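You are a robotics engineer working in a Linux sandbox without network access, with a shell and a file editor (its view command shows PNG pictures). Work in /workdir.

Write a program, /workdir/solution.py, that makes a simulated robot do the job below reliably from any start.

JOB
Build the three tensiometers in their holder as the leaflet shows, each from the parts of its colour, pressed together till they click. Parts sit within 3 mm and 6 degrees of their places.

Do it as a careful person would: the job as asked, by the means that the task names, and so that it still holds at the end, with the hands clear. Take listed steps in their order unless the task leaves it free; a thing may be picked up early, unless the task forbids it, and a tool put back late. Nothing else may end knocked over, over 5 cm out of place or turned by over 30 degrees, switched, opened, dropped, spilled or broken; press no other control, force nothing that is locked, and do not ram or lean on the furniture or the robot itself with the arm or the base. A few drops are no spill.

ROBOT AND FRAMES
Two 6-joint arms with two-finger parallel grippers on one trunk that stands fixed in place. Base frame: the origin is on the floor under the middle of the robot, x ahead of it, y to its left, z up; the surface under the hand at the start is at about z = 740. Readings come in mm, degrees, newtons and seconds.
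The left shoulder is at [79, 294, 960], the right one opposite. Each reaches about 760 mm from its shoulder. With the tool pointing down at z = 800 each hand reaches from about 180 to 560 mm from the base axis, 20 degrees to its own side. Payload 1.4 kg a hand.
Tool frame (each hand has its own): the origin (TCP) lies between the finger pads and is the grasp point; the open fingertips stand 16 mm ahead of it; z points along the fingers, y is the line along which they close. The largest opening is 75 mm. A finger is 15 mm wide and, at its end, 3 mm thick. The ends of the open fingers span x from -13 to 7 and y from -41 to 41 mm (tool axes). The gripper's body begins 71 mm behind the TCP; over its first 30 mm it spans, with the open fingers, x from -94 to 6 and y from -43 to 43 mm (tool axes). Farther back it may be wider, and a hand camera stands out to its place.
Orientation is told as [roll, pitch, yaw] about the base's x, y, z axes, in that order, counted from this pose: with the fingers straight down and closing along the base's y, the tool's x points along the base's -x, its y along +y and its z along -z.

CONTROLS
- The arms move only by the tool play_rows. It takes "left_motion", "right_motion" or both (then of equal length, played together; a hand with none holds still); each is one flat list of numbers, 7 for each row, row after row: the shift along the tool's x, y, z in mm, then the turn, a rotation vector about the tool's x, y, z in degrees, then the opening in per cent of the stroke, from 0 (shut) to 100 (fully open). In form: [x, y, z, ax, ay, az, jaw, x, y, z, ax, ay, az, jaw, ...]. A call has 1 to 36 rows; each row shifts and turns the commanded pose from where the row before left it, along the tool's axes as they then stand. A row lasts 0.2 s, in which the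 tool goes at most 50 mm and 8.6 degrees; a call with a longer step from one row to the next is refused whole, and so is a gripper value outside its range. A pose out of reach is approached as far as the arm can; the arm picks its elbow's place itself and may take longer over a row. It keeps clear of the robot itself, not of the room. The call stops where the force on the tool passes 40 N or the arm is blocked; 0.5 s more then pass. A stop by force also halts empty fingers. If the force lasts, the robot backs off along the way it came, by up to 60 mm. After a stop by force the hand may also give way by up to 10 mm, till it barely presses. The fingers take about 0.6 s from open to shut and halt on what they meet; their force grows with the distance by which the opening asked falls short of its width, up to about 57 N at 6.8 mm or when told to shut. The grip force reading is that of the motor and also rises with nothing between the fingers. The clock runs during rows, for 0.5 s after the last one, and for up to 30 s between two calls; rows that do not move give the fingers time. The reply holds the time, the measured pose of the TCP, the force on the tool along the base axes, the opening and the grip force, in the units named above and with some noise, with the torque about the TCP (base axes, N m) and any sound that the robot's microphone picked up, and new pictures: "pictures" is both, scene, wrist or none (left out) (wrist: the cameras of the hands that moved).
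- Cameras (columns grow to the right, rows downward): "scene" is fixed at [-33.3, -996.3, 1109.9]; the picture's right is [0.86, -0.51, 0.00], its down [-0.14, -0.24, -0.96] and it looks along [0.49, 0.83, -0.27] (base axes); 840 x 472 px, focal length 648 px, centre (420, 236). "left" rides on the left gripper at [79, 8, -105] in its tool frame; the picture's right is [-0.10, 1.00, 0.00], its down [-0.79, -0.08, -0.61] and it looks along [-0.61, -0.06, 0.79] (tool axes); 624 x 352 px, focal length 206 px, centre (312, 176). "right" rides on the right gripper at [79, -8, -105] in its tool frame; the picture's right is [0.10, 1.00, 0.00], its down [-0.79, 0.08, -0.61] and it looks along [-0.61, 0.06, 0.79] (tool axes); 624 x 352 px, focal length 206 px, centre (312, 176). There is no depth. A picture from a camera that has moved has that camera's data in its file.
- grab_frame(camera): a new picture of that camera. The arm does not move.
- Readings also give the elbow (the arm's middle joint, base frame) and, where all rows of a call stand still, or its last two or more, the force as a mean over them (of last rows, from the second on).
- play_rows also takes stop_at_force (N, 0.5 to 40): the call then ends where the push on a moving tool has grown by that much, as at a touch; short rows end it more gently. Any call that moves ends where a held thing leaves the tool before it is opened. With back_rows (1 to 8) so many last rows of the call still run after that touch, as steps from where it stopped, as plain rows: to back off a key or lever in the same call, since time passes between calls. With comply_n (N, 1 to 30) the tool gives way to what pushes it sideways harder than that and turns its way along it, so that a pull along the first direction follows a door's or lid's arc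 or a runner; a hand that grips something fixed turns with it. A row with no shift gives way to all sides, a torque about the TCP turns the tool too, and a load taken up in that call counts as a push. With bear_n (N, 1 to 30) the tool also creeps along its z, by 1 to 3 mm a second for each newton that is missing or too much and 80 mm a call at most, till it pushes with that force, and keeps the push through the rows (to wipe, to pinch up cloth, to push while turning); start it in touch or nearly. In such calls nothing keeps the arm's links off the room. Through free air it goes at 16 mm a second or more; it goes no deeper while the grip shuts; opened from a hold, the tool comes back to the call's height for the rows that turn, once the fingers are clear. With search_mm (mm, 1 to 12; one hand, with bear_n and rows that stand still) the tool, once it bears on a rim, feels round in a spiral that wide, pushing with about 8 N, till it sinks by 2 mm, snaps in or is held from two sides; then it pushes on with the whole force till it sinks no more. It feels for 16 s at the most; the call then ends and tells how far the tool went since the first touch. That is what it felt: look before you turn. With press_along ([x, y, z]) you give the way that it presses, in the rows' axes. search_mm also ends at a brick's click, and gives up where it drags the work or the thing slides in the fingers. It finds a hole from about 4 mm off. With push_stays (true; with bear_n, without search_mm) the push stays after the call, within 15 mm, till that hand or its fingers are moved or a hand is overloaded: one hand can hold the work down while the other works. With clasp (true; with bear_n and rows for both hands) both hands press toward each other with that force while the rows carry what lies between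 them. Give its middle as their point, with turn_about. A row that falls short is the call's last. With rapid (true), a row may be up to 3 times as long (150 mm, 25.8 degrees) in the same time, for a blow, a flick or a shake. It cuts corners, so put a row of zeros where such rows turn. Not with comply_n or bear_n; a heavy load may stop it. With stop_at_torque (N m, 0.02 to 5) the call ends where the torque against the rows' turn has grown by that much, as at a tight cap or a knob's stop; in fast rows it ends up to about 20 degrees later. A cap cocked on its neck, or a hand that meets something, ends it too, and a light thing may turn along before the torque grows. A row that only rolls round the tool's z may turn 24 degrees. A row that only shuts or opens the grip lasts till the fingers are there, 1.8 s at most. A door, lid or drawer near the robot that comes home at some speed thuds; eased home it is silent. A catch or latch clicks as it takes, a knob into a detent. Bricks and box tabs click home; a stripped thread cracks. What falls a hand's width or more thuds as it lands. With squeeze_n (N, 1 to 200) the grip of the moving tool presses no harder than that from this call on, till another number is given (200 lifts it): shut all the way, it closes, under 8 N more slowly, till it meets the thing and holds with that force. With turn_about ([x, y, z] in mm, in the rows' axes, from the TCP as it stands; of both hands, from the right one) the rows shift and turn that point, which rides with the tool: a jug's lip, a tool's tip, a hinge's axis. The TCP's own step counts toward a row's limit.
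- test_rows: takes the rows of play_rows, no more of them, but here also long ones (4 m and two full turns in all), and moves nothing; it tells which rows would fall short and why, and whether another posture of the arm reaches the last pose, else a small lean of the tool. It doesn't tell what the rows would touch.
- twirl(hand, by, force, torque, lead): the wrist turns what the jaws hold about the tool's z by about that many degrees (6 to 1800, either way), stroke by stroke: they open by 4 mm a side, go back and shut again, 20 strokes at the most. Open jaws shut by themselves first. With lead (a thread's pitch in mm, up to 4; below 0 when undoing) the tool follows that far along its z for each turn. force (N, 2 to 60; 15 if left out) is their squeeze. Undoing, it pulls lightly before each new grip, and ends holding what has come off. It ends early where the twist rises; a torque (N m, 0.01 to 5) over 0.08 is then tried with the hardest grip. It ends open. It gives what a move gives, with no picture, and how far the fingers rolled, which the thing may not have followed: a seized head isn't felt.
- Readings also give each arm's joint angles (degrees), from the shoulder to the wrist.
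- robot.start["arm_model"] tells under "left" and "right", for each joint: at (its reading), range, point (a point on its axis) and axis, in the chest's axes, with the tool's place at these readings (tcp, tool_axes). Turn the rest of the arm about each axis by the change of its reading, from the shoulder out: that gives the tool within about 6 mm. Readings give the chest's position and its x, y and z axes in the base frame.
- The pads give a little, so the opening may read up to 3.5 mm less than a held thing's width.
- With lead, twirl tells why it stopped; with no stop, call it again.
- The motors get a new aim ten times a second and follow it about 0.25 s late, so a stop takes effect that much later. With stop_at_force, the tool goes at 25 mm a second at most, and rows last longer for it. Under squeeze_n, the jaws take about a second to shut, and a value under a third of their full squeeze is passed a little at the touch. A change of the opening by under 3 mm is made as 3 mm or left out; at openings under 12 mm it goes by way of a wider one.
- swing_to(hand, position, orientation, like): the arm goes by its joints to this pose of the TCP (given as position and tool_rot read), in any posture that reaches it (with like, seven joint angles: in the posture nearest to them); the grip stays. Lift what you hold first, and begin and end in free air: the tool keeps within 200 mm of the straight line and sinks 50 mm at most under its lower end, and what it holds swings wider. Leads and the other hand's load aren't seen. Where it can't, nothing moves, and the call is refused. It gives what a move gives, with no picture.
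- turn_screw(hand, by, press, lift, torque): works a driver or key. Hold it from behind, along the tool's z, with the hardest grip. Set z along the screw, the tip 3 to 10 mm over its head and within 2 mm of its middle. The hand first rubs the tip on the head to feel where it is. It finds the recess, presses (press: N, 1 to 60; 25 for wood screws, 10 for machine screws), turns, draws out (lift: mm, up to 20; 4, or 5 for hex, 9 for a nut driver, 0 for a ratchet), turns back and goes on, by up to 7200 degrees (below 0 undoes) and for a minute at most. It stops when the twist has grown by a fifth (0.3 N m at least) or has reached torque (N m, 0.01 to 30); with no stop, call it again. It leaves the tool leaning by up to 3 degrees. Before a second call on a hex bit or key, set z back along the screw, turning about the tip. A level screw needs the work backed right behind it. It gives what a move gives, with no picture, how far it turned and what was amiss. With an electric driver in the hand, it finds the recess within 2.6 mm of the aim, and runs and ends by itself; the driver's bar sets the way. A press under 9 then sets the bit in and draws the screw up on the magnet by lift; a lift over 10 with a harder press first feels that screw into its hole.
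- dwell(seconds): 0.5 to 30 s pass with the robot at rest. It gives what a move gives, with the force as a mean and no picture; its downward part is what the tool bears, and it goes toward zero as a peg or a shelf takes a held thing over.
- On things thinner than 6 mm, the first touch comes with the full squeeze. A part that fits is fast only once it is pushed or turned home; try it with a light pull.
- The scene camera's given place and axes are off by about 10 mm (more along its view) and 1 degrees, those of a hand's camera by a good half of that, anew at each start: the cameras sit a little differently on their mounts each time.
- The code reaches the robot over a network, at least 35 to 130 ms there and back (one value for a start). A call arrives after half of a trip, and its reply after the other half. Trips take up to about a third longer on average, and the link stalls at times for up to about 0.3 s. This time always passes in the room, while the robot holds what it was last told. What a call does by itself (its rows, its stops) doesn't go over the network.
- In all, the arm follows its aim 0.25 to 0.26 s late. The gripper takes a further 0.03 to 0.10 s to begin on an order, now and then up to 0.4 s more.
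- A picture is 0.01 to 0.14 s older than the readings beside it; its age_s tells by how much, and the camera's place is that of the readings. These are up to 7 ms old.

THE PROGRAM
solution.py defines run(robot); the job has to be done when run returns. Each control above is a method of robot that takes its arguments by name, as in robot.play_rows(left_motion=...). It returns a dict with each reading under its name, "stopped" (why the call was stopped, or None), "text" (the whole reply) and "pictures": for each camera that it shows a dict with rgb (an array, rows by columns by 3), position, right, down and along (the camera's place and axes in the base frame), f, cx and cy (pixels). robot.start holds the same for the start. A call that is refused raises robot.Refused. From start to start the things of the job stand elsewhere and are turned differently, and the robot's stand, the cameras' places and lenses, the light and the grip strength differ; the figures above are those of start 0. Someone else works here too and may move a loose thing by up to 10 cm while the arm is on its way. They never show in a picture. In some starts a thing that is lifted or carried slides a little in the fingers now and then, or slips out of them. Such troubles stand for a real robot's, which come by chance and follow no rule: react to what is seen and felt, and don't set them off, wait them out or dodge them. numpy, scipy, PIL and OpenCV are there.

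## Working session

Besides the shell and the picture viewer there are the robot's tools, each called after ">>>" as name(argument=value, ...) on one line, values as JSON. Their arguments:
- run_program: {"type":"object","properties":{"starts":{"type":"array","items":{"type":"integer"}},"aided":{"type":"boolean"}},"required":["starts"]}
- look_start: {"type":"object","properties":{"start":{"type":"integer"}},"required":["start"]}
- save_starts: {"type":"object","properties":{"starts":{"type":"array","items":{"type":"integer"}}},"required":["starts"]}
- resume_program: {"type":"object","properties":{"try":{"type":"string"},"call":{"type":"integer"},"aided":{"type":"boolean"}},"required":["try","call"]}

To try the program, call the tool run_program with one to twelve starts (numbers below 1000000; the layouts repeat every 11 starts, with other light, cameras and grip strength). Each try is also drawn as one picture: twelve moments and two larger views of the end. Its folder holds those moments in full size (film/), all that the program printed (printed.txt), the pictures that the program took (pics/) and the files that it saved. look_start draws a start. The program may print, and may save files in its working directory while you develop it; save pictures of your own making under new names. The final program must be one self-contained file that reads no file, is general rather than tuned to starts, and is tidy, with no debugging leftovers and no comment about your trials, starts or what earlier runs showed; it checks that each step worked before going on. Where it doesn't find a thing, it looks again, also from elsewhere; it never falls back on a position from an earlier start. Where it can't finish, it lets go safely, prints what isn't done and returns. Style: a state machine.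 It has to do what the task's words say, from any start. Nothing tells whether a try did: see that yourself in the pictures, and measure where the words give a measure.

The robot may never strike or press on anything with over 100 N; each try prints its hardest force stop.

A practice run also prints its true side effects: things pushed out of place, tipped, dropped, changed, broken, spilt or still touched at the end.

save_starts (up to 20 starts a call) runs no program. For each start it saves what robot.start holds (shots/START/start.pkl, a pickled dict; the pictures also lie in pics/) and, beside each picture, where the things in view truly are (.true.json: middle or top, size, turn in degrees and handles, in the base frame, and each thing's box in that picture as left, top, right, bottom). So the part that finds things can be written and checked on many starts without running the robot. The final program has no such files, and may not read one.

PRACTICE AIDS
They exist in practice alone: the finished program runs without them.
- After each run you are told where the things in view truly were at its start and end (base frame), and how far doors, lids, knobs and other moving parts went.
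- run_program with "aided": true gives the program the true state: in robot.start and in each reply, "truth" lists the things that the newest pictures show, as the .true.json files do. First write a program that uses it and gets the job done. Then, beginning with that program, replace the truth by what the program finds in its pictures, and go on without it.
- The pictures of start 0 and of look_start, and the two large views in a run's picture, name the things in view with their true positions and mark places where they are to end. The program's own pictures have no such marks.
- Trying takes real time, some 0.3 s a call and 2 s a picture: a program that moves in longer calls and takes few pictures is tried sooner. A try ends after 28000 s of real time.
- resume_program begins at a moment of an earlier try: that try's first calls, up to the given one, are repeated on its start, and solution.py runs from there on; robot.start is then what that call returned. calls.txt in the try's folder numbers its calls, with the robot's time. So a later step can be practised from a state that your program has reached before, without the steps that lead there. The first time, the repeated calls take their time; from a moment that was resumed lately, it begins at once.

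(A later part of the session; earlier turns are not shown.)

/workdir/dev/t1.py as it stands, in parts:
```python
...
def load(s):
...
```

```bash
cd /workdir; cat src/h_job.py
```

```text
from g_plan import *  #DEV


# ---------------------------------------------------------------- the job

SURVEY_INWARD = [(0, 9, 96, 75, 0, 0), (42, 4, 105, 71, 0, -21), (33, 3, 109, 69, 0, 96), (36, 27, 75, 66, -16, 6),
                 (36, 24, 87, 41, -3, -60), (21, 24, 87, 49, 16, 60), (8, 28, 78, 46, 0, 0)]
SURVEY_OUTWARD = {"left": [(5, 20, 86, 60, -10, 59), (9, 23, 84, 55, 10, -59)],
                  "right": [(-9, 20, 86, 60, -10, 59), (-7, 23, 84, 55, 10, -59), (-34, 22, 83, 63, 0, -9),
                            (-33, 3, 109, 69, 0, -96), (-21, 11, 96, 73, 0, 22)]}
BORE_EDGE, SWAY = 10.7, 1.6
HOOK = [(0, 0, 4), (18, -2.2, 2), (18, -2.2, -3.5), (18, 3.2, -3.5), (9, 3.2, -3.5), (0, 3.2, -4.5), (0, 0, -9)]
SOFT_SQUEEZE, ENTRY_FORCE, UNKNOWN_HOLD = 5.0, 6.0, 0.3
AIM_OFFSETS, TRIM_GAIN = (0.0, 0.0, -2.7, 2.7, -5.4, 5.4), 0.6
MOST_PLANS, MOST_RESCUES, MOST_TRIMS, MOST_ENTRIES, MOST_PRESSES, MOST_SETBACKS = 10, 8, 6, len(AIM_OFFSETS), 3, 60


class Job:
    """The state machine. Each state is a method that does one step, checks it and gives the next state."""

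    def __init__(self, robot):
        self.robot, self.drive = robot, Drive(robot)
        self.world = World(self.drive)
        self.planner = Planner(self.world)
        self.todo = list(itertools.product(STEPS, COLOURS))
        self.put_off, self.silent, self.views, self.doubted = [], [], [], []
        self.arm = self.move = self.hold = self.aim = self.pusher = self.placed = None
        self.to_stack = self.in_place = self.pressed = False
        self.tries, self.searches = Counter(), Counter()
        self.entries = self.rounds = self.setbacks = 0

    def run(self):
        state = self.survey
        while state:
            self.trace(state)  #DEV
            try:
                state = state()
            except Exception as trouble:
                if isinstance(trouble, SystemError): raise  #DEV
                if not isinstance(trouble, Setback): __import__('traceback').print_exc(file=sys.stdout)  #DEV
                print("setback:", trouble)
                self.setbacks += 1
                state = self.recover if self.setbacks < MOST_SETBACKS + 15 else None
        for kind, colour in self.put_off + self.todo:
            print(f"not done: the {COLOURS[colour]} tensiometer's {kind}")
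        for kind, colour in self.silent:
            print(f"pressed, but not heard to click: the {COLOURS[colour]} tensiometer's {kind}")

    # ------------------------------------------------------------ motions

    def checked(self, reply):
        if reply["stopped"]:
            raise Setback(reply["stopped"])

    def travel(self, goal):
        """Takes the working arm to some joint angles by a free path."""
        path = Space(self.world, self.arm, other_parked=False).route(goal)
        if path is None:
            raise Setback(f"no free path for the {self.arm.hand} arm")
        self.checked(self.drive.travel(self.arm, path))

    def use(self, arm):
        """Makes one arm the working one; the other goes out of the way."""
        other = self.drive.other(arm)
        if np.abs(other.q - other.park).max() > 3:
            self.arm = other
            self.travel(other.park)
        self.arm = arm

    def close_in(self, goal, step, tolerance):
        """Takes the tool straight to a pose and trims what the soft joints leave over; gives what remains."""
        arm = self.arm
        self.checked(self.drive.slide(arm, goal, step))
        for trim in range(MOST_TRIMS):
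            rest = difference(goal, arm.tool)
            if not tolerance + 0.2 * trim < norm(rest[:3]) < 8 or (arm.force[2] > 9 and rest[2] < 0):
                break
            self.checked(self.drive.slide(arm, nudged(arm.tool, TRIM_GAIN * rest, arm.tool[:3, 3]), step))
        return norm(goal[:3, 3] - arm.tool[:3, 3])

    def reach(self, goal, step=12.0, tolerance=1.0):
        short = self.close_in(goal, step, tolerance)
        if short > tolerance + 2.2:
            raise Setback(f"the {self.arm.hand} hand is held up {short:.0f} mm short")

    def shift(self, way, step=16.0):
        self.checked(self.drive.slide(self.arm, shifted(self.arm.tool, way), step))

    def bringing(self, T):
        """The tool's pose, nearest to its present one, that puts the held part's lower end and axis at T."""
        held = self.arm.held()
        end = held.point(0)
        return nudged(self.arm.tool, np.r_[T[:3, 3] - end, turn_onto(held.axis, T[:3, 2])], end)

    def look(self, target=None, unsure=()):
        self.views = [self.world.look(self.arm, target, unsure)]

    def look_again(self, point, target=None, unsure=()):
        """Adds a picture of a point from a new direction, if there is a place to take it from."""
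        arm, q = self.planner.vantage(point, [view.eye for view in self.views])
        if arm:
            self.use(arm)
            self.travel(q)
            self.views.append(self.world.look(arm, target, unsure))

    def tour(self, arm, offset=0.0):
        """Moves an arm through its overview poses; yields at each."""
        for q in SURVEY_INWARD + SURVEY_OUTWARD[arm.hand]:
            self.use(arm)
            q = (np.array(q) + offset * np.array([5, -5, -2, 2, 0, 12])) * [-arm.side, 1, 1, 1, -arm.side, -arm.side]
            path = Space(self.world, arm, other_parked=False).route(q)
            if path is not None and Space(self.world, arm).gaps(q, FULL_OPEN, None, 20).min() > 15:
                self.checked(self.drive.travel(arm, path))
                yield

    # ------------------------------------------------------------ states: finding and choosing

    def survey(self):
        """Calibrates the arms and maps the bench."""
        views = []
        for offset in (0, 1):
            views += [self.world.snap(arm) for arm in self.drive.arms for _ in self.tour(arm, offset)]
            if self.world.calibrate(views):
                self.world.map(views)
                return self.choose
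        print("the holder was not found")
        return self.finish

    def sought(self):
        """The missing parts that are worth another search; the one whose turn it is gets the most."""
        kind, colour = self.todo[0]
        return [part for part in self.world.missing
                if self.searches[part] < (4 if not self.candidates() and part.serves(kind, colour) else 1)]

    def candidates(self):
        """The loose parts that will do for the present step; one that is on the stack already rules out the others."""
        kind, colour = self.todo[0]
        parts = [part for part in self.world.parts if part.serves(kind, colour)]
        return [part for part in parts if self.world.perch(part, colour) is not None] or parts

    def lookouts(self, parts):
        """Adds picture after picture: of where some parts were last, then of the whole bench; yields at each."""
        yield
        for part in [part for part in parts if part.T[2, 3] > TABLE - 50]:
            for _ in range(3):
                if part in self.world.missing:
                    self.look_again(np.r_[part.centre[:2], TABLE + 15])
                    yield
        for arm in sorted(self.drive.arms, key=lambda arm: arm is not self.arm):
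            for _ in self.tour(arm, (1, -1, 0, 2)[max(self.searches[part] for part in parts) % 4]):
                self.views.append(self.world.look(arm))
                yield

    def search(self):
        """Looks for missing parts, in the end also for faint ones; each find is confirmed from a second direction."""
        parts = self.sought()
        self.searches.update(parts)
        least = FAINT_MATCH if max(self.searches[part] for part in parts) > 2 else CLEAR_MATCH
        for _ in self.lookouts(parts):
            finds = self.world.spot(self.views, least)
            for find in finds:
                self.look_again(find.centre)
            if finds:
                self.world.discover(self.views, least)
            if not any(part in self.world.missing for part in parts):
                break
        self.views = []
        return self.choose

    def choose(self):
        """Plans the next transfer: of the part whose turn it is, or of one that has to make way or come forward."""
        if self.setbacks > MOST_SETBACKS:
            return self.finish
        if not self.todo:
            return self.take_up_again if self.put_off and self.rounds < 2 else self.finish
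        if self.sought():
            return self.search
        (kind, colour), parts = self.todo[0], self.candidates()
        height = self.world.perch(parts[0], colour) if parts else None
        self.entries, self.to_stack, self.pressed, self.drive.clicked = 0, False, False, False
        self.in_place = kind in PUSH_FITS and height is not None and height < 6 and self.tries["press"] % MOST_PRESSES > 0
        self.move = self.tries["rescue"] < MOST_RESCUES and self.planner.rescue(self.todo)
        if self.move:
            self.tries["rescue"], self.in_place = self.tries["rescue"] + 1, False
        elif parts and self.tries["plan"] < MOST_PLANS:
            self.tries["plan"] += 1
            self.move, self.to_stack = (self.planner.take_hold(parts[0]), True) if self.in_place \
                else self.planner.fetch(parts, colour)
        return self.approach if self.move else self.abandon

    def next_step(self, todo):
        self.todo, self.doubted, self.world.tried = todo, [], []
        self.tries.clear()
        return self.choose

    def abandon(self):
        """Puts one tensiometer off and goes on with the others."""
        colour = self.todo[0][1]
        self.put_off += [step for step in self.todo if step[1] == colour]
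        return self.next_step([step for step in self.todo if step[1] != colour])

    def take_up_again(self):
        """Gives what was put off another round."""
        todo, self.put_off = sorted(self.put_off, key=lambda step: STEPS.index(step[0])), []
        self.rounds += 1
        self.searches.clear()
        return self.next_step(todo)

    # ------------------------------------------------------------ states: picking up

    def sight(self, part):
        """Looks at a part; it is given up if it shows badly, unless a search has confirmed it at that place."""
        self.look(part)
        if part in self.world.parts and self.world.agreement(part) < 0.28 and not self.in_place \
                and not any(norm(part.centre - place) < 4 for place in self.doubted):
            self.doubted.append(part.centre)
            self.world.lose(part)
        return part in self.world.parts

    def approach(self):
        """Brings the open fingers round the part, by eye."""
        part, arm, self.hold = self.move.part, self.move.grip.arm, self.move.pick
        on_part = inverse(part.T) @ self.hold.tool
        self.world.tried.append((arm, self.hold.tool))
        self.use(arm)
        arm.jaw = self.hold.opening
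        self.travel(arm.solve(shifted(self.hold.tool, self.hold.way_out)))
        if not self.sight(part):
            return self.choose
        way_in = shifted(part.T @ on_part, np.linspace(1, 0, 7)[:, None] * self.hold.way_out)
        if np.isinf(Space(self.world, arm).toll(way_in[None], self.hold.opening, slack=0.6)[0]):
            return self.choose
        self.reach(way_in[4], 20.0, 1.6)
        if not self.sight(part):
            self.shift(0.7 * self.hold.way_out)
            return self.choose
        self.reach(part.T @ on_part, 7.0)
        return self.grasp

    def grasp(self):
        """Shuts the fingers clear of the bench, checks the width, lifts the part and measures how it sits."""
        arm, part, grip = self.arm, self.move.part, self.move.grip
        for _ in range(5):
            if arm.force[2] > 6:
                self.shift(UP)
        planned, actual = part.at(grip.T), part.at(inverse(arm.tool) @ part.T)
        off = np.r_[actual.centre - planned.centre, turn_onto(planned.axis, actual.axis)]
        self.world.remove(part)
        arm.taken = nudged(grip.T, off * [1, 0, 1, 0, 1, 0], planned.centre)
        arm.load = part.at(arm.taken)
        self.drive.grip(arm, 0, SOFT_SQUEEZE if part.kind == "collar" else 200.0)
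        if not grip.width - 5.5 < arm.opening < max(grip.width, 2 * part.radius) + 3:
            self.world.lose(self.let_go())
            raise Setback(f"the fingers did not meet the {part} as expected")
        if self.in_place:
            self.pusher = Pusher(self.drive, arm, self.bringing(self.world.place_of(*self.todo[0])))
            return self.press
        tops = [s.point(s.length)[2] for s in self.world.stacks.values() if norm((s.centre - part.centre)[:2]) < 15]
        self.shift(max([LIFT] + [top - part.lowest() + 15 for top in tops]) * UP, 9.0)
        self.look()
        return self.carry

    def let_go(self):
        """Opens the fingers; gives the part as it was held."""
        part, self.arm.load, self.views = self.arm.load.at(self.arm.held().T), None, []
        self.drive.grip(self.arm, max(self.hold.opening, self.arm.opening + 6))
        return part

    # ------------------------------------------------------------ states: putting down

    def carry(self):
        """Takes the held part over its goal, by a hold that suits the way it sits in the fingers."""
        arm = self.arm
        grips = [Grip(arm, arm.load.T, arm.opening + 1.5, 0.0)]
        goal = self.move.goal.with_grips(grips)
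        if not goal.hold(0):
            self.to_stack = False
            goal = self.planner.nearest_rest(arm.held(), grips)
        if not goal:
            return self.drop
        self.move, self.hold = self.move._replace(goal=goal), goal.hold(0)
        self.world.tried.append((arm, self.hold.tool))
        self.travel(arm.solve(shifted(self.hold.tool, goal.rise * UP)))
        return self.line_up if self.to_stack else self.set_down

    def set_down(self):
        """Puts the held part on the bench and looks where it has come to rest."""
        rest = self.move.goal.part
        self.look()
        self.reach(self.bringing(shifted(rest.T, 8 * UP)), 14.0, 2.0)
        self.checked(self.drive.slide(self.arm, self.bringing(rest.T), 3.0))
        part = self.release()
        self.world.add(part, settle(part, self.world.things))
        self.sight(part)
        return self.choose

    def release(self):
        """Opens the fingers and backs off; gives the part as it was left."""
        part = self.let_go()
        self.drive.slide(self.arm, shifted(self.arm.tool, self.hold.way_out), 11.0)
        return part

    def drop(self):
        """Lowers a part that fits no planned place straight onto whatever is below, and lets go."""
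        arm = self.arm
        depths = np.arange(0.0, arm.held().lowest() - TABLE, 2.0)
        q = arm.solve(shifted(arm.tool, -depths[:, None] * UP))
        gaps = Space(self.world, arm).gaps(np.nan_to_num(q), arm.opening, arm.load, 2).min(1)
        self.drive.play(arm, q[:np.cumprod((joint_room(q) > 0) & (gaps > 0)).sum():3], still=1)
        self.world.lose(self.let_go())
        self.shift(STAND_OFF * UP)
        return self.choose

    # ------------------------------------------------------------ states: assembling

    def line_up(self):
        """Centres the held part just over its seat, by eye; later attempts aim off along the line of sight."""
        arm, (kind, colour) = self.arm, self.todo[0]
        for _ in range(2):
            self.look(self.world.stacks.get(colour))
            seat = self.world.place_of(kind, colour)
            if self.entries and arm.load_agreement < UNKNOWN_HOLD:
                return self.put_back
            if angle(arm.held().axis, seat[:3, 2]) > 8:
                return self.try_again
            sight_line = heading(bearing(arm.held().point(0) - self.views[0].eye))
            self.aim = shifted(seat, AIM_OFFSETS[self.entries % MOST_ENTRIES] * sight_line)
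            aim = self.aim @ pose((self.world.entry(kind, colour) + 5) * UP)
            for trim in range(MOST_TRIMS):
                rest = difference(self.bringing(aim), arm.tool)
                off = aim[:3, 3] - arm.held().point(0)
                if norm(off[:2]) < 0.6 + 0.1 * trim and abs(off[2]) < 2 + 0.3 * trim:
                    break
                gain = TRIM_GAIN if trim and norm(off) < 8 else 1.0
                self.checked(self.drive.slide(arm, nudged(arm.tool, gain * rest, arm.tool[:3, 3]), 8.0))
        self.drive.clicked = False
        return self.thread if kind == "collar" else self.enter

    def try_again(self):
        """Lifts a part clear of its seat, to bring it up afresh."""
        self.entries += 1
        self.shift(HOVER * UP)
        return self.carry if self.entries < MOST_ENTRIES else self.put_back

    def hook(self, shoulder, way):
        """The tool's path that tilts the held collar, hooks one edge of its bore over the shoulder and levels it."""
        axis, level = shoulder[:3, 2], self.bringing(shoulder)
        ahead = way * unit(np.cross(self.arm.tool[:3, 1], axis))
        edge = pose(shoulder[:3, 3] - BORE_EDGE * ahead, np.c_[ahead, np.cross(axis, ahead), axis])
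        keys = [edge @ pose([x, 0, z], about(1, -tilt)) @ inverse(edge) @ level for tilt, x, z in HOOK]
        return np.vstack([between(a, b, 2.5, 3.0) for a, b in zip([self.arm.tool] + keys, keys)])

    def thread(self):
        """Hooks a collar over the shaft's shoulder and checks that it then slides down freely."""
        arm, world, (kind, colour) = self.arm, self.world, self.todo[0]
        seat, entry = self.aim, world.entry(kind, colour)
        shoulder, lowest = entry - SPIGOT, self.planner.short_of_seat(kind, colour)
        space = Space(world, arm, [world.stacks[colour]])
        hooks = [self.hook(seat @ pose(shoulder * UP), way) for way in ((1, -1), (-1, 1))[self.entries % 2]]
        path = next((tools for tools in hooks if np.isfinite(space.toll(tools[None], arm.opening)[0])), None)
        if path is not None:
            self.checked(self.drive.play(arm, arm.solve(path), still=1))
        pusher = Pusher(self.drive, arm, self.bringing(seat))
        for step in (8, 10, 25, 25):
            self.checked(pusher.go(max(pusher.level - step, lowest)))
            if pusher.height > pusher.level + 5 or pusher.level == lowest:
                break
        if pusher.height < shoulder - 22:
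            return self.leave
        self.checked(pusher.go(entry + 6))
        return self.try_again

    def enter(self):
        """Feels the part down into its seat, with no more force than that takes."""
        kind, colour = self.todo[0]
        entry, force = self.world.entry(kind, colour), 0.0
        pusher = self.pusher = Pusher(self.drive, self.arm, self.bringing(self.aim))
        self.checked(pusher.go(entry - 4))
        while pusher.height > 2.5 and force <= ENTRY_FORCE:
            before = pusher.height
            self.checked(pusher.go(max(0.0, before - (5 if before > entry - 6 else 9)), force))
            if pusher.height > before - 1.5:
                force += 2.0
        if kind in PUSH_FITS and pusher.height < entry - 6.5:
            return self.press
        pusher.go(pusher.height)
        if kind not in PUSH_FITS and pusher.height < entry - 8:
            return self.leave
        pusher.go(entry + 6)
        self.entries += 1
        return self.line_up if self.entries < MOST_ENTRIES else self.put_back

    def press(self):
        """Presses the part straight down, harder step by step, till it clicks."""
        pusher = self.pusher
        pusher.seated = self.bringing(self.world.place_of(*self.todo[0], upright=True))
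        self.tries["press"], self.pressed = self.tries["press"] + 1, True
        owing = any(step[1] == self.todo[0][1] for step in self.silent)
        while (owing or not self.drive.clicked) and pusher.harder():
            pass
        pusher.go(0.0)
        return self.plumb

    def plumb(self):
        """Sways the stack round, less and less, in a light grip, which frees its foot from the hole's wall."""
        arm, upright, foot = self.arm, self.pusher.seated, self.world.holder.seat(self.todo[0][1])[:3, 3]
        self.drive.grip(arm, 0, SOFT_SQUEEZE)
        leans = np.r_[SWAY / 2, np.linspace(SWAY, 0.4, 24)]
        sway = [nudged(upright, np.r_[0, 0, 0, lean * heading(36 * k)], foot) for k, lean in enumerate(leans)]
        self.checked(self.drive.play(arm, arm.solve(np.array([*sway, upright])), still=1, start=self.pusher.commanded))
        self.close_in(upright, 3.0, 1.2)
        return self.leave

    def put_back(self):
        """Sets a part that won't go in down on the bench, to be taken afresh."""
        self.to_stack = False
        self.shift(HOVER * UP)
        rest = self.planner.nearest_rest(self.arm.held(), self.move.goal.grips)
        self.move = self.move._replace(goal=rest or self.move.goal)
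        return self.carry if rest else self.drop

    def leave(self):
        """Lets go of the seated part."""
        self.expect_home(self.release())
        return self.verify

    def expect_home(self, part):
        self.placed = part.at(self.world.place_of(*self.todo[0]))
        self.world.lose(self.placed)

    def verify(self):
        """Checks by eye, if need be from further sides, that the part is home."""
        (kind, colour), world, part = self.todo[0], self.world, self.placed
        self.look(world.stacks.get(colour), [part])
        for again in (True, True, False):
            seen = world.find_on_stack(part, colour, self.views)
            if not again or (seen and world.perch(seen, colour) < 3):
                break
            self.look_again(part.centre, world.stacks.get(colour), [part])
        home = seen and world.perch(seen, colour) < (6 if self.drive.clicked else 3)
        if kind in PUSH_FITS:
            home = (home or not seen) if self.drive.clicked else home and self.tries["press"] >= 2 * MOST_PRESSES
        self.placed = None
        if home or seen:
            world.missing.remove(part)
        if home:
            self.silent += [(kind, colour)] * (kind in PUSH_FITS and not self.drive.clicked)
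            world.build(kind, colour)
            return self.next_step(self.todo[1:])
        if seen:
            world.add(seen, spread(1.0, 1.0))
        return self.choose

    # ------------------------------------------------------------ states: trouble and the end

    def recover(self):
        """After a setback: goes on with a part that is still held, else clears the hand and plans afresh."""
        arm = self.arm
        self.drive.play(arm, still=4)
        if arm.load and arm.opening < self.move.grip.width - 6:
            part = self.let_go()
            if self.to_stack and norm((part.centre - self.move.goal.part.centre)[:2]) < 50:
                self.expect_home(part)
            else:
                self.world.lose(part)
        if arm.load and self.pressed:
            return self.leave
        space = Space(self.world, arm, other_parked=False)
        back = -arm.tool[:3, 2]
        ways = 50 * unit([UP, UP + back, back, self.hold.way_out if self.hold else UP])
        q = arm.solve(shifted(arm.tool, ways[:, None] * np.linspace(0.2, 1, 5)[:, None]))
        room = [space.gaps(path, arm.opening, arm.load, 15).min(1).sum() if joint_room(path).min() > 0 else -np.inf for path in q]
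        if np.isfinite(max(room)):
            self.drive.play(arm, q[np.argmax(room)], still=1)
        if self.world.holder is None:
            return self.survey
        if self.placed and self.setbacks <= MOST_SETBACKS:
            return self.verify
        self.look()
        if not arm.load:
            return self.choose
        self.entries += 1
        return self.carry if self.entries < MOST_ENTRIES else self.put_back if self.entries < 2 * MOST_ENTRIES else self.drop

    def finish(self):
        """Takes both hands clear."""
        for arm in self.drive.arms:
            self.use(arm)


def run(robot):
    Job(robot).run()
```

```bash
cd /workdir; cat src/f_world.py; cat src/d_arm.py
```

```text
from e_finding import *  #DEV


# ---------------------------------------------------------------- what is known of the bench

BENCH = np.array([-270.0, 430.0, -650.0, 650.0])
PAD = np.array([0.0, 0.0, 7.0])
GOOD_FIT, FAIR_FIT, POOR_FIT, CLEARLY_BETTER = 0.62, 0.5, 0.45, 0.12
ASKEW = [(25, 2, 4), (50, 7, 3), (80, 11, 3)]
PLATFORM = Box(np.eye(4), (-300, -432, 760), (170, 432, 857))


class World:
    """The fixtures, the loose parts and the stacks in the holder, kept up to date by each look."""

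    def __init__(self, drive):
        self.drive = drive
        self.estimator = Estimator(arm.model for arm in drive.arms)
        self.holder = self.bench = None
        self.fixtures, self.parts, self.stacks = [], [], {}
        self.missing = [Part(kind, BLACK if kind == "collar" else colour) for kind in STEPS for colour in COLOURS]
        self.edge_counts, self.tried, self.given_up = {}, [], []

    @property
    def things(self):
        return self.fixtures + self.parts + list(self.stacks.values())

    @property
    def obstacles(self):
        """A part that was given up may still be where it was, till it is found again."""
        return self.things + [part for part in self.given_up if part in self.missing]

    def room(self):
        """The bench, the walls at its back and left end, and the robot's stand."""
        if self.bench is None:
            return [Box(np.eye(4), (0, -2000, 0), (2000, 2000, TABLE + 170)), PLATFORM]
        x0, x1, y0, y1 = self.bench
        return [Box(np.eye(4), (x0 - 10, y0 - 10, 0), (x1, y1, TABLE)), PLATFORM,
                Box(np.eye(4), (-500, y1, 0), (x1, y1 + 500, 2000)), Box(np.eye(4), (x1, y0, 0), (x1 + 500, y1, 2000))]

    def snap(self, arm):
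        other = self.drive.other(arm)
        view = View(self.drive.picture(arm), arm.model, arm.opening, other.bulk(other.q), arm.light)
        arm.light = view.light
        return view

    def calibrate(self, views):
        """Works out the arms' errors from pictures of the fingers and of the holder; tells whether it was seen."""
        for model in (arm.model for arm in self.drive.arms):
            own = [view for view in views if view.rig is model]
            P = np.diag(model.SPREAD ** 2)
            model.values[model.MOUNT], P[model.MOUNT, model.MOUNT] = fit_mount(model, own[:3])
            self.estimator.put(model, P)
            for view in own:
                view.place()
                view.mask()
        sightings = list(filter(None, map(sight_holder, views)))
        if len({s.view.rig for s in sightings}) < 2:
            return False
        x, y, _ = np.median([s.body.T[:3, 3] for s in sightings], 0)
        self.holder = Holder(pose([x, y, TABLE], about(2, np.median([bearing(s.body.T[:3, 0]) for s in sightings]))))
        self.add(self.holder, spread([40.0, 40.0, 0.05], [0.02, 0.02, 8.0]))
        for sighting in sightings:
            sighting.body = self.holder
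        self.estimator.update([s.view for s in sightings], (40, 20, 10, 5, 3), commit=False,
                              matches=[[s] for s in sightings])
        self.estimator.update(views, (6, 4, 3, 2), commit=False)
        self.bench = BENCH + np.repeat(self.holder.centre[:2], 2)
        return True

    def map(self, views):
        """Finds the leaflet, the racks and the parts, and fits everything to the pictures together."""
        self.repaint(views)
        leaflet = find_leaflet(views, self.bench, self.things)
        if leaflet:
            self.fixtures.append(leaflet)
        self.repaint(views)
        for rack in find_racks(views, self.bench, self.things):
            self.add(rack, LEVEL)
        self.estimator.update(views, (4, 3, 2), self.things, commit=False)
        self.discover(views)
        self.estimator.update(views, (3, 2, 2), self.things)
        self.discover(views)

    def repaint(self, views):
        for view in views:
            view.paint(self.things, afresh=True)

    def add(self, thing, covariance):
        (self.parts if isinstance(thing, Part) else self.fixtures).append(thing)
        self.estimator.put(thing, covariance)

    def remove(self, part):
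        self.estimator.drop(part)
        self.parts = [other for other in self.parts if other is not part]

    def lose(self, part):
        """Gives up a part's place; the search for it begins where it was."""
        self.remove(part)
        self.missing.insert(0, part)
        self.given_up.append(part)

    def spot(self, views, least):
        """The missing parts that some pictures seem to show."""
        self.repaint(views)
        return find_parts(views, self.bench, self.missing, self.things, least) if views else []

    def discover(self, views, least=CLEAR_MATCH):
        for part in self.spot(views, least):
            self.missing.remove(next(p for p in self.missing if (p.kind, p.colour) == (part.kind, part.colour)))
            self.add(part, settle(part, self.things))

    def look(self, arm, target=None, unsure=()):
        """Takes a picture and adjusts the estimates to it; parts that have gone from their places are given up."""
        view = self.snap(arm)
        if arm.load:
            self.measure_load(arm, view)
        held = [arm.held()] if arm.load else list(unsure)
        for part in [p for p in self.parts if self.paint_share(p, view, held) < 0.2]:
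            self.lose(part)
        self.estimator.loosen(arm.model, np.diag((0.03 * arm.model.SPREAD) ** 2))
        if target in self.parts:
            self.estimator.loosen(target, spread([0.7, 0.7, 0.15], [0.3, 0.3, 1.5]))
        elif target in self.stacks.values():
            target.T = nudged(target.T, 0.5 * difference(self.holder.seat(target.colour), target.T), target.T[:3, 3])
            self.estimator.put(target, self.wobble(target))
        self.edge_counts = self.estimator.update([view], (5, 3, 2, 2), self.things + held)
        for part in self.parts:
            part.T = shifted(part.T, max(TABLE - part.lowest(), 0) * UP)
        arm.play = view.play
        if arm.load:
            view.hide(arm.held().outline(), 3)
        self.trace(view, arm, target)  #DEV
        return view

    def paint_share(self, part, view, held):
        """The share of a part's visible paint that has its colour in the picture; 1 where too little shows."""
        drawn = view.render(part)
        if not drawn or (np.abs(view.project(part.centre)[0] - view.c) > view.c - 8).any():
            return 1.0
        (x0, y0, _, _), depth, surface = drawn
        uv = np.argwhere(surface == part.colour)[:, ::-1] + [x0, y0]
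        blocked = cast_all(view.in_front(part, self.things + held), view.eye, view.rays(uv))[0]
        x, y = uv[view.shows(uv) & (blocked > depth[surface == part.colour])].T
        return view.maps[part.colour][y, x].mean() if len(x) > max(120, 0.4 * len(uv)) else 1.0

    def agreement(self, thing):
        """The share of a thing's edges that the last look found where they should be; 1 if it is hidden."""
        agreeing, expected = self.edge_counts.get(thing, (0, 0))
        return (agreeing + 5) / (expected + 5)

    def measure_load(self, arm, view):
        """Fits the held part to the picture: about as it was taken up, else as it may have slid or swung since."""
        tool = view.T @ inverse(arm.model.mount())
        sight_line = along(np.zeros(3), -arm.model.mount()[:3, 3] * [1, 0, 1])[:3, :3]
        taken = arm.load.at(arm.taken)
        pinch = taken.point(np.clip((PAD - taken.point(0)) @ taken.axis, 5.5, taken.length - 5.5))

        def fit(T, shift, depth, turn, reaches):
            part = arm.held(tool @ T)
            J = np.eye(6)
            J[:3, 3:] = np.radians(np.cross(np.eye(3), part.centre - carry(tool, pinch))).T
            covariance = spread([shift, 0.4, depth], 0, tool[:3, :3] @ sight_line) + spread(0, [0.8, turn, 0.8], tool[:3, :3])
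            agreeing, expected, _ = fit_body(part, [view], J @ covariance @ J.T, reaches, list(self.stacks.values()))
            return agreeing / (expected + 15), inverse(tool) @ part.T

        def pixels(T):
            return view.project(carry(tool @ T, arm.load.skin()))[0]

        arm.load_agreement, arm.load.T = fit(arm.taken, 2.0, 0.7 if arm.load.kind == "collar" else 1.2, 2.0, (4, 3, 2, 2))
        if arm.load_agreement < GOOD_FIT:
            starts = np.vstack([grid([-5, 0, 5], [-6, 0, 6], [0]), grid([0], [0, 8], [-12, 12])])
            if arm.load_agreement < POOR_FIT:
                starts = np.vstack([starts, grid([-11, 0, 11], [-6, 3, 12], [0]), grid([0], [0], np.arange(-75, 76, 15))])
            fits = [fit(nudged(arm.taken, np.r_[x, 0, z, 0, turn, 0], pinch), 4.0, 4.0, 5.0, (7, 5, 3, 2, 2)) for x, z, turn in starts]
            share, T = max(fits, key=lambda found: found[0] - 0.004 * min(norm(difference(found[1], arm.taken)), 25))
            if share > max(arm.load_agreement + CLEARLY_BETTER, FAIR_FIT) \
                    and np.median(np.abs(pixels(T) - pixels(arm.load.T))[:, 1]) > 1.5:
                arm.load_agreement, arm.load.T, arm.taken = share, T, T

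    @staticmethod
    def wobble(stack):
        """How far from upright a stack may stand in its hole, or seem to from some posture of an arm."""
        J = np.eye(6)
        J[:3, 3:] = np.radians(np.cross(np.eye(3), stack.middle)).T
        return J @ spread([0.6, 0.6, 1.0], [0.9, 0.9, 0.01]) @ J.T

    def place_of(self, kind, colour, upright=False):
        """Where a part belongs: on its stack as that stands, or as it should stand."""
        base = self.stacks[colour].T if colour in self.stacks and not upright else self.holder.seat(colour)
        return base @ pose(seat_height(kind, colour) * UP)

    def entry(self, kind, colour):
        """How far above its place a part first meets the holder or the stack."""
        return Holder.TOP - Holder.FLOOR if kind == "cup" else self.stacks[colour].length - seat_height(kind, colour)

    def perch(self, part, colour):
        """How far a loose part is above its place if it sits on the axis of that stack; else None."""
        off = carry(inverse(self.place_of(part.kind, colour)), part.centre) - part.middle
        return float(off[2]) if norm(off[:2]) < 16 and off[2] > -8 else None

    def find_on_stack(self, part, colour, views):
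        """A part as the pictures show it on its stack, home, perched or askew; None if they don't show it there."""
        seat, entry = self.place_of(part.kind, colour), self.entry(part.kind, colour)
        guesses = [pose(height * UP) for height in np.arange(0, entry + 3, 4)]
        if part.kind == "collar":
            guesses += [pose(x * heading(yaw) + (entry - SPIGOT + z) * UP, about(2, yaw) @ about(1, tilt)) @ pose(-part.middle)
                        for tilt, x, z in ASKEW for yaw in range(0, 360, 30)]
        self.repaint(views)
        tellings = [view.telling(part.colour) for view in views]
        scores = np.array([support(part.at(seat @ guess), views, tellings) for guess in guesses])
        shares = scores[:, 0] / (scores[:, 1] + 30)
        seen, height = part.at(seat @ guesses[shares.argmax()]), guesses[shares.argmax()][2, 3]
        covariance = spread([1.5, 1.5, 4], 1.5) if height < 10 else spread(3.0, 10.0)
        agreeing, expected, _ = fit_body(seen, views, covariance, (9, 6, 4, 3, 2, 2), self.things)
        print(f"   check {agreeing}/{expected} share {shares.max():.2f} at {height:.0f}", carry(inverse(seat), seen.point(0)).round(1), round(seen.tilt, 1))  #DEV
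        return seen if agreeing > 0.4 * expected + 3 and shares.max() > 0.2 and self.perch(seen, colour) is not None else None

    def stack(self, top, colour):
        return Part("stack", colour, self.holder.seat(colour), stack_profile(top, colour))

    def finished(self, steps):
        """The stacks as they will stand after these further steps."""
        return [self.stack(top, colour) for colour, top in {colour: kind for kind, colour in steps}.items()]

    def build(self, top, colour):
        """Records which part is now the topmost of a stack."""
        self.estimator.drop(self.stacks.get(colour))
        self.stacks[colour] = self.stack(top, colour)
        self.estimator.put(self.stacks[colour], self.wobble(self.stacks[colour]))
from c_vision import *  #DEV


# ---------------------------------------------------------------- the arms

FULL_OPEN, PAD_GIVE = 75.0, 0.8
PRESS_STEP, MOST_FORCE, MOST_SLANT, MOST_LAG = 4.0, 33.0, 0.55, 109.0
STIFFNESS = np.radians([400.0, 400.0, 400.0, 13.0, 13.0, 13.0])


class Setback(Exception):
    """A step did not go as planned."""


def finger_spheres():
    """Spheres (x, y, z, radius) that cover a shut finger, with a margin that grows from its tip."""
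    rows = []
    for z, far, thickness, radius in ((15, -6.4, 3, 2), (9, -12, 4.2, 2.2), (1, -19, 5.8, 2.5), (-10, -28, 7.4, 3),
                                      (-22, -38, 12, 4), (-33, -53, 16.5, 5), (-47, -92, 22, 6), (-58, -92, 26, 7)):
        inset = radius / 2
        for x in np.linspace(far + inset, 7 - inset, int((7 - far) / (3.2 * radius)) + 2):
            rows += [(x, y, z, radius) for y in (inset, thickness - inset)]
    return np.array(rows, float)


def palm_spheres(mount):
    """Spheres that cover the gripper's body and its camera."""
    camera = carry(mount, np.vstack([grid([-8, 8], [-8, 8], [-25, -9]), [0, 0, -17]]))
    rows = [(*p, 8.0) for p in camera] + [(x, camera[-1, 1], -124, 10) for x in np.arange(-5, 80, 12)]
    rows += [(*p, 19) for p in grid([-82, -56, -30, -4], [-32, 0, 32], [-78])]
    rows += [(-82, y, -104, 20) for y in (-15, 15)] + [(-44, 0, z, 36) for z in (-105, -130, -155, -178)]
    return np.array(rows, float)


FINGER_SPHERES = finger_spheres()


class Arm:
    """One arm: its readings, its calibration and the space that it takes up."""

    def __init__(self, hand):
        self.hand, self.side, self.model = hand, SIDE[hand], ArmModel(hand)
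        self.palm = palm_spheres(self.model.given_mount)
        self.park = np.array([12 * self.side - 12, -5, 100, 78, 0, 0])
        self.jaw, self.play, self.light = FULL_OPEN, np.zeros(6), None
        self.load = self.taken = self.load_agreement = None
        self.read = self.q = self.opening = self.force = None

    def note(self, reply):
        R = Rotation.from_euler("xyz", reply[self.hand + "_tool_rot"], degrees=True).as_matrix()
        self.read = pose(reply[self.hand + "_position"], R @ DOWN)
        self.q = self.model.from_read(self.read)
        self.opening = float(reply[self.hand + "_width"])
        self.force = np.array(reply.get(self.hand + "_mean force") or reply[self.hand + "_contact_force"], float)

    @property
    def tool(self):
        return self.model.tool(self.q + self.play)

    def solve(self, T):
        return self.model.solve(T) - self.play

    def held(self, T=None):
        """The part in the fingers, at its place in the room; a rubber collar is squeezed oval."""
        squash = np.clip((self.opening + PAD_GIVE) / (2 * self.load.radius), 0.7, 1) if self.load.kind == "collar" else 1
        return Shape(self.load.kind, self.load.colour, self.tool @ self.load.T if T is None else T, squash=squash)

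    def hand_spheres(self, opening, load=None):
        fingers = [(FINGER_SPHERES + [0, opening / 2, 0, 0]) * [1, side, 1, 1] for side in (1, -1)]
        skin = carry(load.T, load.skin()) if load else np.zeros((0, 3))
        return np.vstack([*fingers, self.palm, np.c_[skin, np.full(len(skin), 0.5)]])

    def link_spheres(self, q):
        """Centres and radii of spheres over the links, for each row of joint angles; and the tool's poses."""
        shoulder, elbow, wrist, tool = self.model.frames(np.atleast_2d(q))
        a, b, c = shoulder[:, None, :3, 3], elbow[:, None, :3, 3], wrist[:, None, :3, 3]
        t = np.linspace(0, 1, 6)[:, None]
        motors = carry(wrist, [(0, 0, -38), (0, 0, -74), (52, 0, -74), (76, 0, -74)])
        centres = np.concatenate([a + t * (b - a), b + t[1:] * (c - b), motors], 1)
        return centres, np.r_[[62.0] * 6, 66, 62, 58, 54, 52, 46, 44, 38, 40], tool

    def spheres(self, q, opening, load=None):
        centres, radii, tool = self.link_spheres(q)
        hand = self.hand_spheres(opening, load)
        return np.concatenate([carry(tool, hand[:, :3]), centres[:, 3:]], 1), np.r_[hand[:, 3], radii[3:]]

    def bulk(self, q):
        """A few large spheres that cover the whole arm."""
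        centres, radii, tool = self.link_spheres(q)
        hand = np.array([(-44, 0, -130, 52), (-70, 0, -70, 72), (-15, 0, -62, 72), (-10, 0, -10, 54),
                         (30, 0, -124, 26), (82, 0, -118, 32)], float)
        return np.vstack([centres[0], carry(tool[0], hand[:, :3])]), np.r_[radii, hand[:, 3]]

    @staticmethod
    def pressing(q, force, slant=0.0):
        """The joint angles to ask for so that the soft arm, held at q, presses down; an outward slant spares the wrist."""
        wrist, tool = (T[..., :3, 3] for T in links(q)[2:])
        levers = (links(q[..., None, :] + 1e-3 * np.eye(6))[3][..., :3, 3] - tool[..., None, :]) / 1e-3
        push = force * (slant * unit((tool - wrist) * [1, 1, 0]) - UP)
        return q + np.degrees((levers * push[..., None, :]).sum(-1)) / 1000 / STIFFNESS


class Drive:
    """Turns joint paths into rows and keeps both arms' readings up to date."""

    STEP, TURN, MOST_ROWS = 42.0, 7.5, 36

    def __init__(self, robot):
        self.robot = robot
        self.arms = [Arm(hand) for hand in SIDE]
        self.clicked = False
        self.note(robot.start)

    def other(self, arm):
        return self.arms[arm is self.arms[0]]

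    def note(self, reply):
        self.clicked |= "snap" in str(reply.get("heard"))
        for arm in self.arms:
            arm.note(reply)

    def rows(self, arm, path, start):
        rows = []
        for goal in arm.model.as_read(np.reshape(path, (-1, 6))) if len(path) else ():
            for T in between(start, goal, self.STEP, self.TURN):
                step, start = inverse(start) @ T, T
                rows.append([*step[:3, 3], *rotvec(step[:3, :3])])
        return rows

    def play(self, arm, path=(), still=0, start=None, **options):
        """Follows a path of joint angles from the present pose, or from a commanded one; gives the last reply."""
        rows = self.rows(arm, path, arm.read if start is None else start) + [[0.0] * 6] * still
        motion = np.c_[rows, np.full(len(rows), 100 * arm.jaw / FULL_OPEN)]
        for first in range(0, len(motion), self.MOST_ROWS):
            chunk = {arm.hand + "_motion": motion[first:first + self.MOST_ROWS].ravel().tolist()}
            reply = self.robot.play_rows(**chunk, **options)
            self.note(reply)
            if reply["stopped"]:
                break
        return reply

    def travel(self, arm, path):
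        """Follows a long path, after which nothing is known of the play in the joints."""
        arm.play = np.zeros(6)
        return self.play(arm, path, still=1)

    def slide(self, arm, goal, step=12.0):
        """Takes the tool straight toward a pose, as far as the arm reaches."""
        path = arm.solve(between(arm.tool, goal, step, 3.0))
        return self.play(arm, path[:np.cumprod(joint_room(path) >= -2).sum()], still=1)

    def grip(self, arm, opening, squeeze=200.0):
        arm.jaw = float(np.clip(opening, 0.0, FULL_OPEN))
        return self.play(arm, still=2, squeeze_n=squeeze)

    def picture(self, arm):
        return self.play(arm, still=2, pictures="wrist")["pictures"][arm.hand]


class Pusher:
    """Moves a held part along its seat's axis while the soft arm presses down with a chosen force."""

    def __init__(self, drive, arm, seated):
        self.drive, self.arm, self.seated = drive, arm, seated
        self.axis = (seated @ arm.load.T)[:3, 2]
        self.commanded, self.level, self.force, self.slant = arm.read, self.height, 0.0, 0.0

    @property
    def height(self):
        """How far the part is above its seat."""
        end = self.arm.load.point(0)
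        return float((carry(self.arm.tool, end) - carry(self.seated, end)) @ self.axis)

    def go(self, level, force=0.0, slant=0.0):
        n = int(max(1, abs(level - self.level) / 4, abs(force - self.force) / 4))
        levels, forces, slants = np.linspace((self.level, self.force, self.slant), (level, force, slant), n + 1)[1:].T[..., None]
        path = self.arm.pressing(self.arm.solve(shifted(self.seated, levels * self.axis)), forces, slants)
        if np.isnan(path).any():
            raise Setback(f"the {self.arm.hand} arm can't reach that far")
        reply = self.drive.play(self.arm, path, still=1, start=self.commanded)
        self.commanded, self.level, self.force, self.slant = self.arm.model.as_read(path[-1]), level, force, slant
        if reply["stopped"]:
            self.commanded, self.level, self.force = self.arm.read, self.height, 0.0
        print(f"      push {level:.1f} {force:.0f}N h {self.height:.1f}", difference(self.arm.tool, shifted(self.seated, self.height * self.axis)), self.arm.force.round(), reply.get("heard") or "", reply["stopped"] or "", f"s{slant:.2f}" if slant else "")  #DEV
        return reply

    def harder(self):
        """Presses one step harder, as straight as can be without the arm counting as blocked; tells whether more is to be had."""
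        arm, force = self.arm, self.force + PRESS_STEP
        slants = np.arange(self.slant, np.clip(-0.8 * self.seated[2, 2], 0.1, MOST_SLANT), 0.02)
        leads = arm.pressing(arm.solve(self.seated)[None], force, slants[:, None])
        slants = slants[norm(arm.model.as_read(leads)[:, :3, 3] - arm.read[:3, 3]) < MOST_LAG]
        return len(slants) > 0 and not self.go(0.0, force, slants[0])["stopped"] and norm(arm.force) < MOST_FORCE
```

```bash
cd /workdir; cat dev/rep.sh; cat dev/dbg.py | head -150; ls runs | tail -30; cat build.py
```

```text
#!/bin/bash
# compact report of a run
grep -v -E '^      push|^   look|^   check|^mount' $(ls $1/dev.txt $1/printed.txt 2>/dev/null | head -1) | python3 -c "
import sys,re
out=''
for l in sys.stdin:
    l=l.rstrip(); m=re.match(r'\[(\d+) (\d+)s r(\d+)\] (\w+) ?(.*)',l)
    if not m: out+='\n  !! '+l[:170]+'\n'; continue
    n=m[4]
    if n=='approach': out+='\n[%s r%s] %s:'%(m[1],m[3],re.sub(r'\s+',' ',m[5]).replace('.]',']').replace('. ',' '))
    elif n in('choose','grasp'): pass
    elif n=='carry': out+=' '+m[5].replace(' ','')
    else: out+=' '+n+(m[5] if n=='search' else '')
print(re.sub(r'\n+','\n',out).replace(' line_up enter press plumb leave',' OK').replace(' line_up enter leave',' OK').replace(' line_up thread leave',' OK'))
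"
"""development hooks: logs, annotated pictures, checkpoints"""
import pickle,time,os,sys,types,traceback,numpy as np,cv2
np.set_printoptions(precision=1,suppress=True,linewidth=200)
def wrap(G):
    M=types.ModuleType('sol'); M.__dict__.update(G); sys.modules['sol']=M
    for k,v in G.items():
        if isinstance(v,type) and v.__module__==G.get('__name__') or k in('Grip','Hold','Transfer'): v.__module__='sol'
    Job,World,Drive,Sighting,carry,norm=(G[k] for k in 'Job World Drive Sighting carry norm'.split())
    S=dict(calls=0,look=0,t0=time.time(),truth=None,clock=0)
    class R:
        def __init__(s,r): s.r=r; s.start=r.start; s.Refused=r.Refused
        def play_rows(s,**k):
            r=s.r.play_rows(**k); S['calls']+=1; S['clock']=r['clock']
            if r.get('truth'): S['truth']=r['truth']
            h='left' if 'left_motion' in k else 'right'
            with open('log.txt','a') as f: print(S['calls'],'%.1f'%r['clock'],h,len(k[h+'_motion'])//7,r[h+'_position'],r[h+'_tool_rot'],'w',r[h+'_width'],'g',r[h+'_grasp_force'],'F',r[h+'_contact_force'],r.get('heard') or '',r['stopped'] or '',file=f)
            if r.get('heard') and 'snap' not in str(r['heard']): print('   HEARD',r['heard'])
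            return r
    def lean(T):
        a=T[:3,2]; return 'end' if abs(a[1])>.9 else '%d'%round(np.degrees(np.arctan2(-a[0],-a[2])))
    def jtrace(job,state):
        n=state.__name__; x=''
        if n=='approach':
            m=job.move; h=-(m.grip.T[:3,3]-[0,0,7])@m.grip.T[:3,2]
            x='%s at %s t%.0f %s lean %s h%.0f cost %.1f open %.0f -> %s'%(m.part,m.part.centre.round(),m.part.tilt,m.grip.arm.hand,lean(m.grip.T),h,m.cost,m.pick.opening,'STACK' if job.to_stack else '%s t%.0f'%(m.goal.part.centre.round(),m.goal.part.tilt))
        if n=='search': x=[str(p) for p in job.world.missing]
        if n=='carry': x='w %.1f'%job.arm.opening
        print('[%d %.0fs r%.0f] %s'%(S['calls'],S['clock'],time.time()-S['t0'],n),x,flush=True)
        if n in('choose','inspect'):
            r,v=job.robot,job.views; job.robot=job.drive.robot=None; job.views=[]; m=job.move; job.move=None
            pickle.dump((job,n,S['calls'],S['look']),open('ck_%04d.pkl'%S['calls'],'wb')); job.robot=job.drive.robot=r; job.views=v; job.move=m
    def wtrace(w,view,arm,target):
        S['look']+=1; k=2
        im=cv2.resize(view.rgb.astype(np.uint8),None,fx=k,fy=k,interpolation=cv2.INTER_CUBIC)
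        bodies=w.things+([arm.held()] if arm.load else [])
        hid=view.hidden.copy(); view.mask()
        for b in bodies:
            s=Sighting.of(view,b,bodies,2)
            if s is None: continue
            for u,e in zip(view.project(carry(b.T,s.points))[0],s.errors()):
                x,y=np.rint((u+.5)*k-.5).astype(int); im[y:y+2,x:x+2]=(255,0,255) if abs(e)<1 else (255,255,0)
        view.hidden=hid
        cv2.imwrite('L%03d.jpg'%S['look'],im[::-1,::-1,::-1],[1,88])
        x='   look %d'%S['look']
        if target is not None: x+=' target %s'%(w.edge_counts.get(target),)+' c %s'%target.centre+' t%.1f'%target.tilt
        if arm.load:
            d=G['difference'](arm.load.T,arm.taken); x+=' load %.2f d %s lean %s'%(arm.load_agreement,d[[0,1,2,4]],lean(arm.load.T))
        print(x,flush=True)
    slide=Drive.slide
    def slide2(d,arm,goal,*a,**k):
        e0=G['difference'](goal,arm.tool); r=slide(d,arm,goal,*a,**k)
        if os.path.exists('/tmp/verbose'): print('      slide',e0,'left',G['difference'](goal,arm.tool),'F',arm.force)
        if S['calls']>int(open('/tmp/stop').read()): raise SystemError('stop')
        return r
    Drive.slide=slide2
    ml=World.measure_load
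    def ml2(w,arm,view):
        rec=dict(rgb=view.rgb.astype(np.uint8),f=view.f,c=view.c,given=view.given,hand=arm.hand,values=arm.model.values.copy(),opening=arm.opening,other=view.other_arm,light=view.light,
                 taken=arm.taken.copy(),kind=arm.load.kind,colour=arm.load.colour,stacks=[(s.colour,s.T,s.sections) for s in w.stacks.values()],first=arm.load.__dict__.setdefault('first',arm.taken.copy()),n=S['look']+1)
        ml(w,arm,view); rec['result']=arm.load.T.copy(); pickle.dump(rec,open('load_%03d.pkl'%rec['n'],'wb'))
    World.measure_load=ml2
    Job.trace=jtrace; World.trace=wtrace
    def run(robot):
        job=Job(R(robot)); first=None; out=sys.stdout
        if not os.path.exists('/tmp/exp.py'): sys.stdout=open('dev.txt','w',buffering=1)
        if robot.start['clock']>5:
            old,n,S['calls'],S['look']=pickle.load(open(open('/tmp/resume').read().strip(),'rb'))
            for p in old.world.things+old.world.missing:
                if isinstance(p,G['Part']) and not hasattr(p,'scale'): p.scale=np.ones(3)
            for k,v in old.__dict__.items():
                if k!='robot' and not (k=='searches' and isinstance(v,int)): job.__dict__[k]=v
            job.world.__dict__.setdefault('given_up',[])
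            job.drive.robot=job.robot; job.drive.note(robot.start)
            job.survey=getattr(job,n)
        try:
            if os.path.exists('/tmp/exp.py'): exec(open('/tmp/exp.py').read(),dict(G,job=job,S=S))
            else: job.run()
        except Exception: traceback.print_exc(file=sys.stdout)
        print('END real %.0f calls %d'%(time.time()-S['t0'],S['calls']))
        if sys.stdout is not out:
            sys.stdout.close(); sys.stdout=out
            print(''.join([l[:110].rstrip()+'\n' for l in open('dev.txt') if not l.startswith((' ','[','mount')) or 'HEARD' in l][-8:]))
    return run
040_start55
041_start61
041_start62
041_start63
041_start64
041_start65
041_start66
041_start67
041_start68
041_start69
041_start70
041_start71
042_start72
042_start73
042_start74
042_start75
042_start76
042_start77
042_start78
042_start79
042_start80
042_start81
042_start82
043_start82
044_start82
045_start82
046_start82
047_start82
048_start82
049_start82
"""build.py [dev]: concatenates src/ into solution.py"""
import glob,sys
dev='dev' in sys.argv
out=[]
for f in sorted(glob.glob('/workdir/src/?_*.py')):
    for l in open(f):
        if '#DEV' in l and (not dev or 'import *' in l): continue
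        out.append(l)
s=''.join(out)
if dev: s+="\n\nimport sys; sys.path.insert(0,'/workdir/dev')\nimport dbg; run=dbg.wrap(globals())\n"
open('/workdir/solution.py','w').write(s); print(s.count('\n'),'lines')
```

```bash
cd /workdir; ls shots | head -3; ls shots/0 shots/0/pics; python - <<'E'
import json,glob
seen=set()
for f in sorted(glob.glob('shots/*/pics/*scene.true.json'))[:3]:
    d=json.load(open(f))
    for t in (d if isinstance(d,list) else d.get('things',d)):
        s=json.dumps(t)
        print(s[:220])
    break
E
ls runs/042_start82 | grep -v -E '^(L|ck_|load_)'; grep -n "SPIGOT\|seat_height\|profile(" src/*.py
```

```text
0
1
10
shots/0:
pics
start.pkl

shots/0/pics:
000_left.json
000_left.png
000_left.true.json
000_right.json
000_right.png
000_right.true.json
000_scene.json
000_scene.png
000_scene.true.json
{"name": "ceramic cup", "centre": [363.0, 219.0, 778.0], "size": [24.0, 24.0, 76.0], "yaw": -122.0, "tilt": 0, "foot_top_z": [740.0, 816.0], "box": [274, 203, 287, 241]}
{"name": "drip collar", "centre": [601.0, 85.0, 746.0], "size": [42.0, 42.0, 12.0], "yaw": -52.0, "tilt": 0, "foot_top_z": [740.0, 752.0], "box": [416, 231, 430, 239]}
{"name": "ceramic cup", "centre": [307.0, -184.0, 778.0], "size": [24.0, 24.0, 76.0], "yaw": 151.0, "tilt": 0, "foot_top_z": [740.0, 816.0], "box": [328, 263, 345, 315]}
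{"name": "drip collar", "centre": [587.0, -34.0, 746.0], "size": [42.0, 42.0, 12.0], "yaw": 60.0, "tilt": 0, "foot_top_z": [740.0, 752.0]}
{"name": "ceramic cup", "centre": [432.0, 0.0, 778.0], "size": [24.0, 24.0, 76.0], "yaw": -153.0, "tilt": 0, "foot_top_z": [740.0, 816.0], "box": [353, 223, 367, 266]}
{"name": "drip collar", "centre": [599.0, -125.0, 746.0], "size": [42.0, 42.0, 12.0], "yaw": -23.0, "tilt": 0, "foot_top_z": [740.0, 752.0], "box": [474, 259, 492, 267]}
{"name": "shaft", "centre": [395.0, 75.0, 751.0], "size": [26.0, 26.0, 70.0], "yaw": 113.0, "tilt": 94, "foot_top_z": [734.0, 769.0], "box": [306, 240, 345, 259]}
{"name": "sight tube", "centre": [509.0, -596.0, 753.0], "size": [26.0, 26.0, 56.0], "yaw": -67.0, "tilt": 90, "foot_top_z": [740.0, 766.0], "box": [640, 376, 700, 413]}
{"name": "vacuum gauge", "centre": [613.0, -453.0, 769.0], "size": [48.0, 48.0, 34.0], "yaw": 40.0, "tilt": 0, "foot_top_z": [752.0, 786.0], "box": [616, 297, 655, 332]}
{"name": "shaft", "centre": [505.0, 205.0, 807.0], "size": [26.0, 26.0, 110.0], "yaw": -90.0, "tilt": 0, "foot_top_z": [752.0, 862.0], "box": [343, 174, 356, 228]}
{"name": "sight tube", "centre": [423.0, -154.0, 753.0], "size": [26.0, 26.0, 56.0], "yaw": 43.0, "tilt": 90, "foot_top_z": [740.0, 766.0], "box": [385, 273, 410, 299]}
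{"name": "vacuum gauge", "centre": [341.0, -510.0, 757.0], "size": [48.0, 48.0, 34.0], "yaw": 70.0, "tilt": 0, "foot_top_z": [740.0, 774.0], "box": [471, 371, 518, 419]}
{"name": "shaft", "centre": [505.0, 287.0, 827.0], "size": [26.0, 26.0, 150.0], "yaw": -90.0, "tilt": 0, "foot_top_z": [752.0, 902.0], "box": [327, 150, 340, 220]}
{"name": "sight tube", "centre": [334.0, -304.0, 753.0], "size": [26.0, 26.0, 56.0], "yaw": -86.0, "tilt": 90, "foot_top_z": [740.0, 766.0], "box": [375, 315, 410, 346]}
{"name": "vacuum gauge", "centre": [413.0, -230.0, 757.0], "size": [48.0, 48.0, 34.0], "yaw": -9.0, "tilt": 0, "foot_top_z": [740.0, 774.0], "box": [401, 282, 434, 313]}
{"name": "cup rack", "centre": [460.0, 205.0, 757.0], "size": [230.0, 140.0, 34.0], "yaw": -90.0, "tilt": 0, "foot_top_z": [740.0, 774.0], "box": [287, 209, 383, 251]}
calls.txt
dev.txt
film.png
log.txt
printed.txt
solution.py
src/b_bodies.py:11:SPIGOT, SOCKET_RADIUS, COLLAR_BORE = 11.0, 6.2, 11.0
src/b_bodies.py:17:def profile(kind, c):
src/b_bodies.py:31:def seat_height(kind, colour):
src/b_bodies.py:33:    shaft = profile("cup", colour)[-1][0]
src/b_bodies.py:34:    tube = shaft + profile("shaft", colour)[-1][0]
src/b_bodies.py:36:            "gauge": tube + profile("tube", colour)[-1][0]}[kind]
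src/b_bodies.py:39:def stack_profile(top, colour):
src/b_bodies.py:43:        new = np.array(profile(kind, colour), float) + np.array([1, 1, 0, 0]) * seat_height(kind, colour)
src/b_bodies.py:154:        self.sections = np.array(profile(kind, colour) if sections is None else sections, float)
src/f_world.py:191:        return base @ pose(seat_height(kind, colour) * UP)
src/f_world.py:195:        return Holder.TOP - Holder.FLOOR if kind == "cup" else self.stacks[colour].length - seat_height(kind, colour)
src/f_world.py:207:            guesses += [pose(x * heading(yaw) + (entry - SPIGOT + z) * UP, about(2, yaw) @ about(1, tilt)) @ pose(-part.middle)
src/f_world.py:220:        return Part("stack", colour, self.holder.seat(colour), stack_profile(top, colour))
src/h_job.py:357:        shoulder, lowest = entry - SPIGOT, self.planner.short_of_seat(kind, colour)
```

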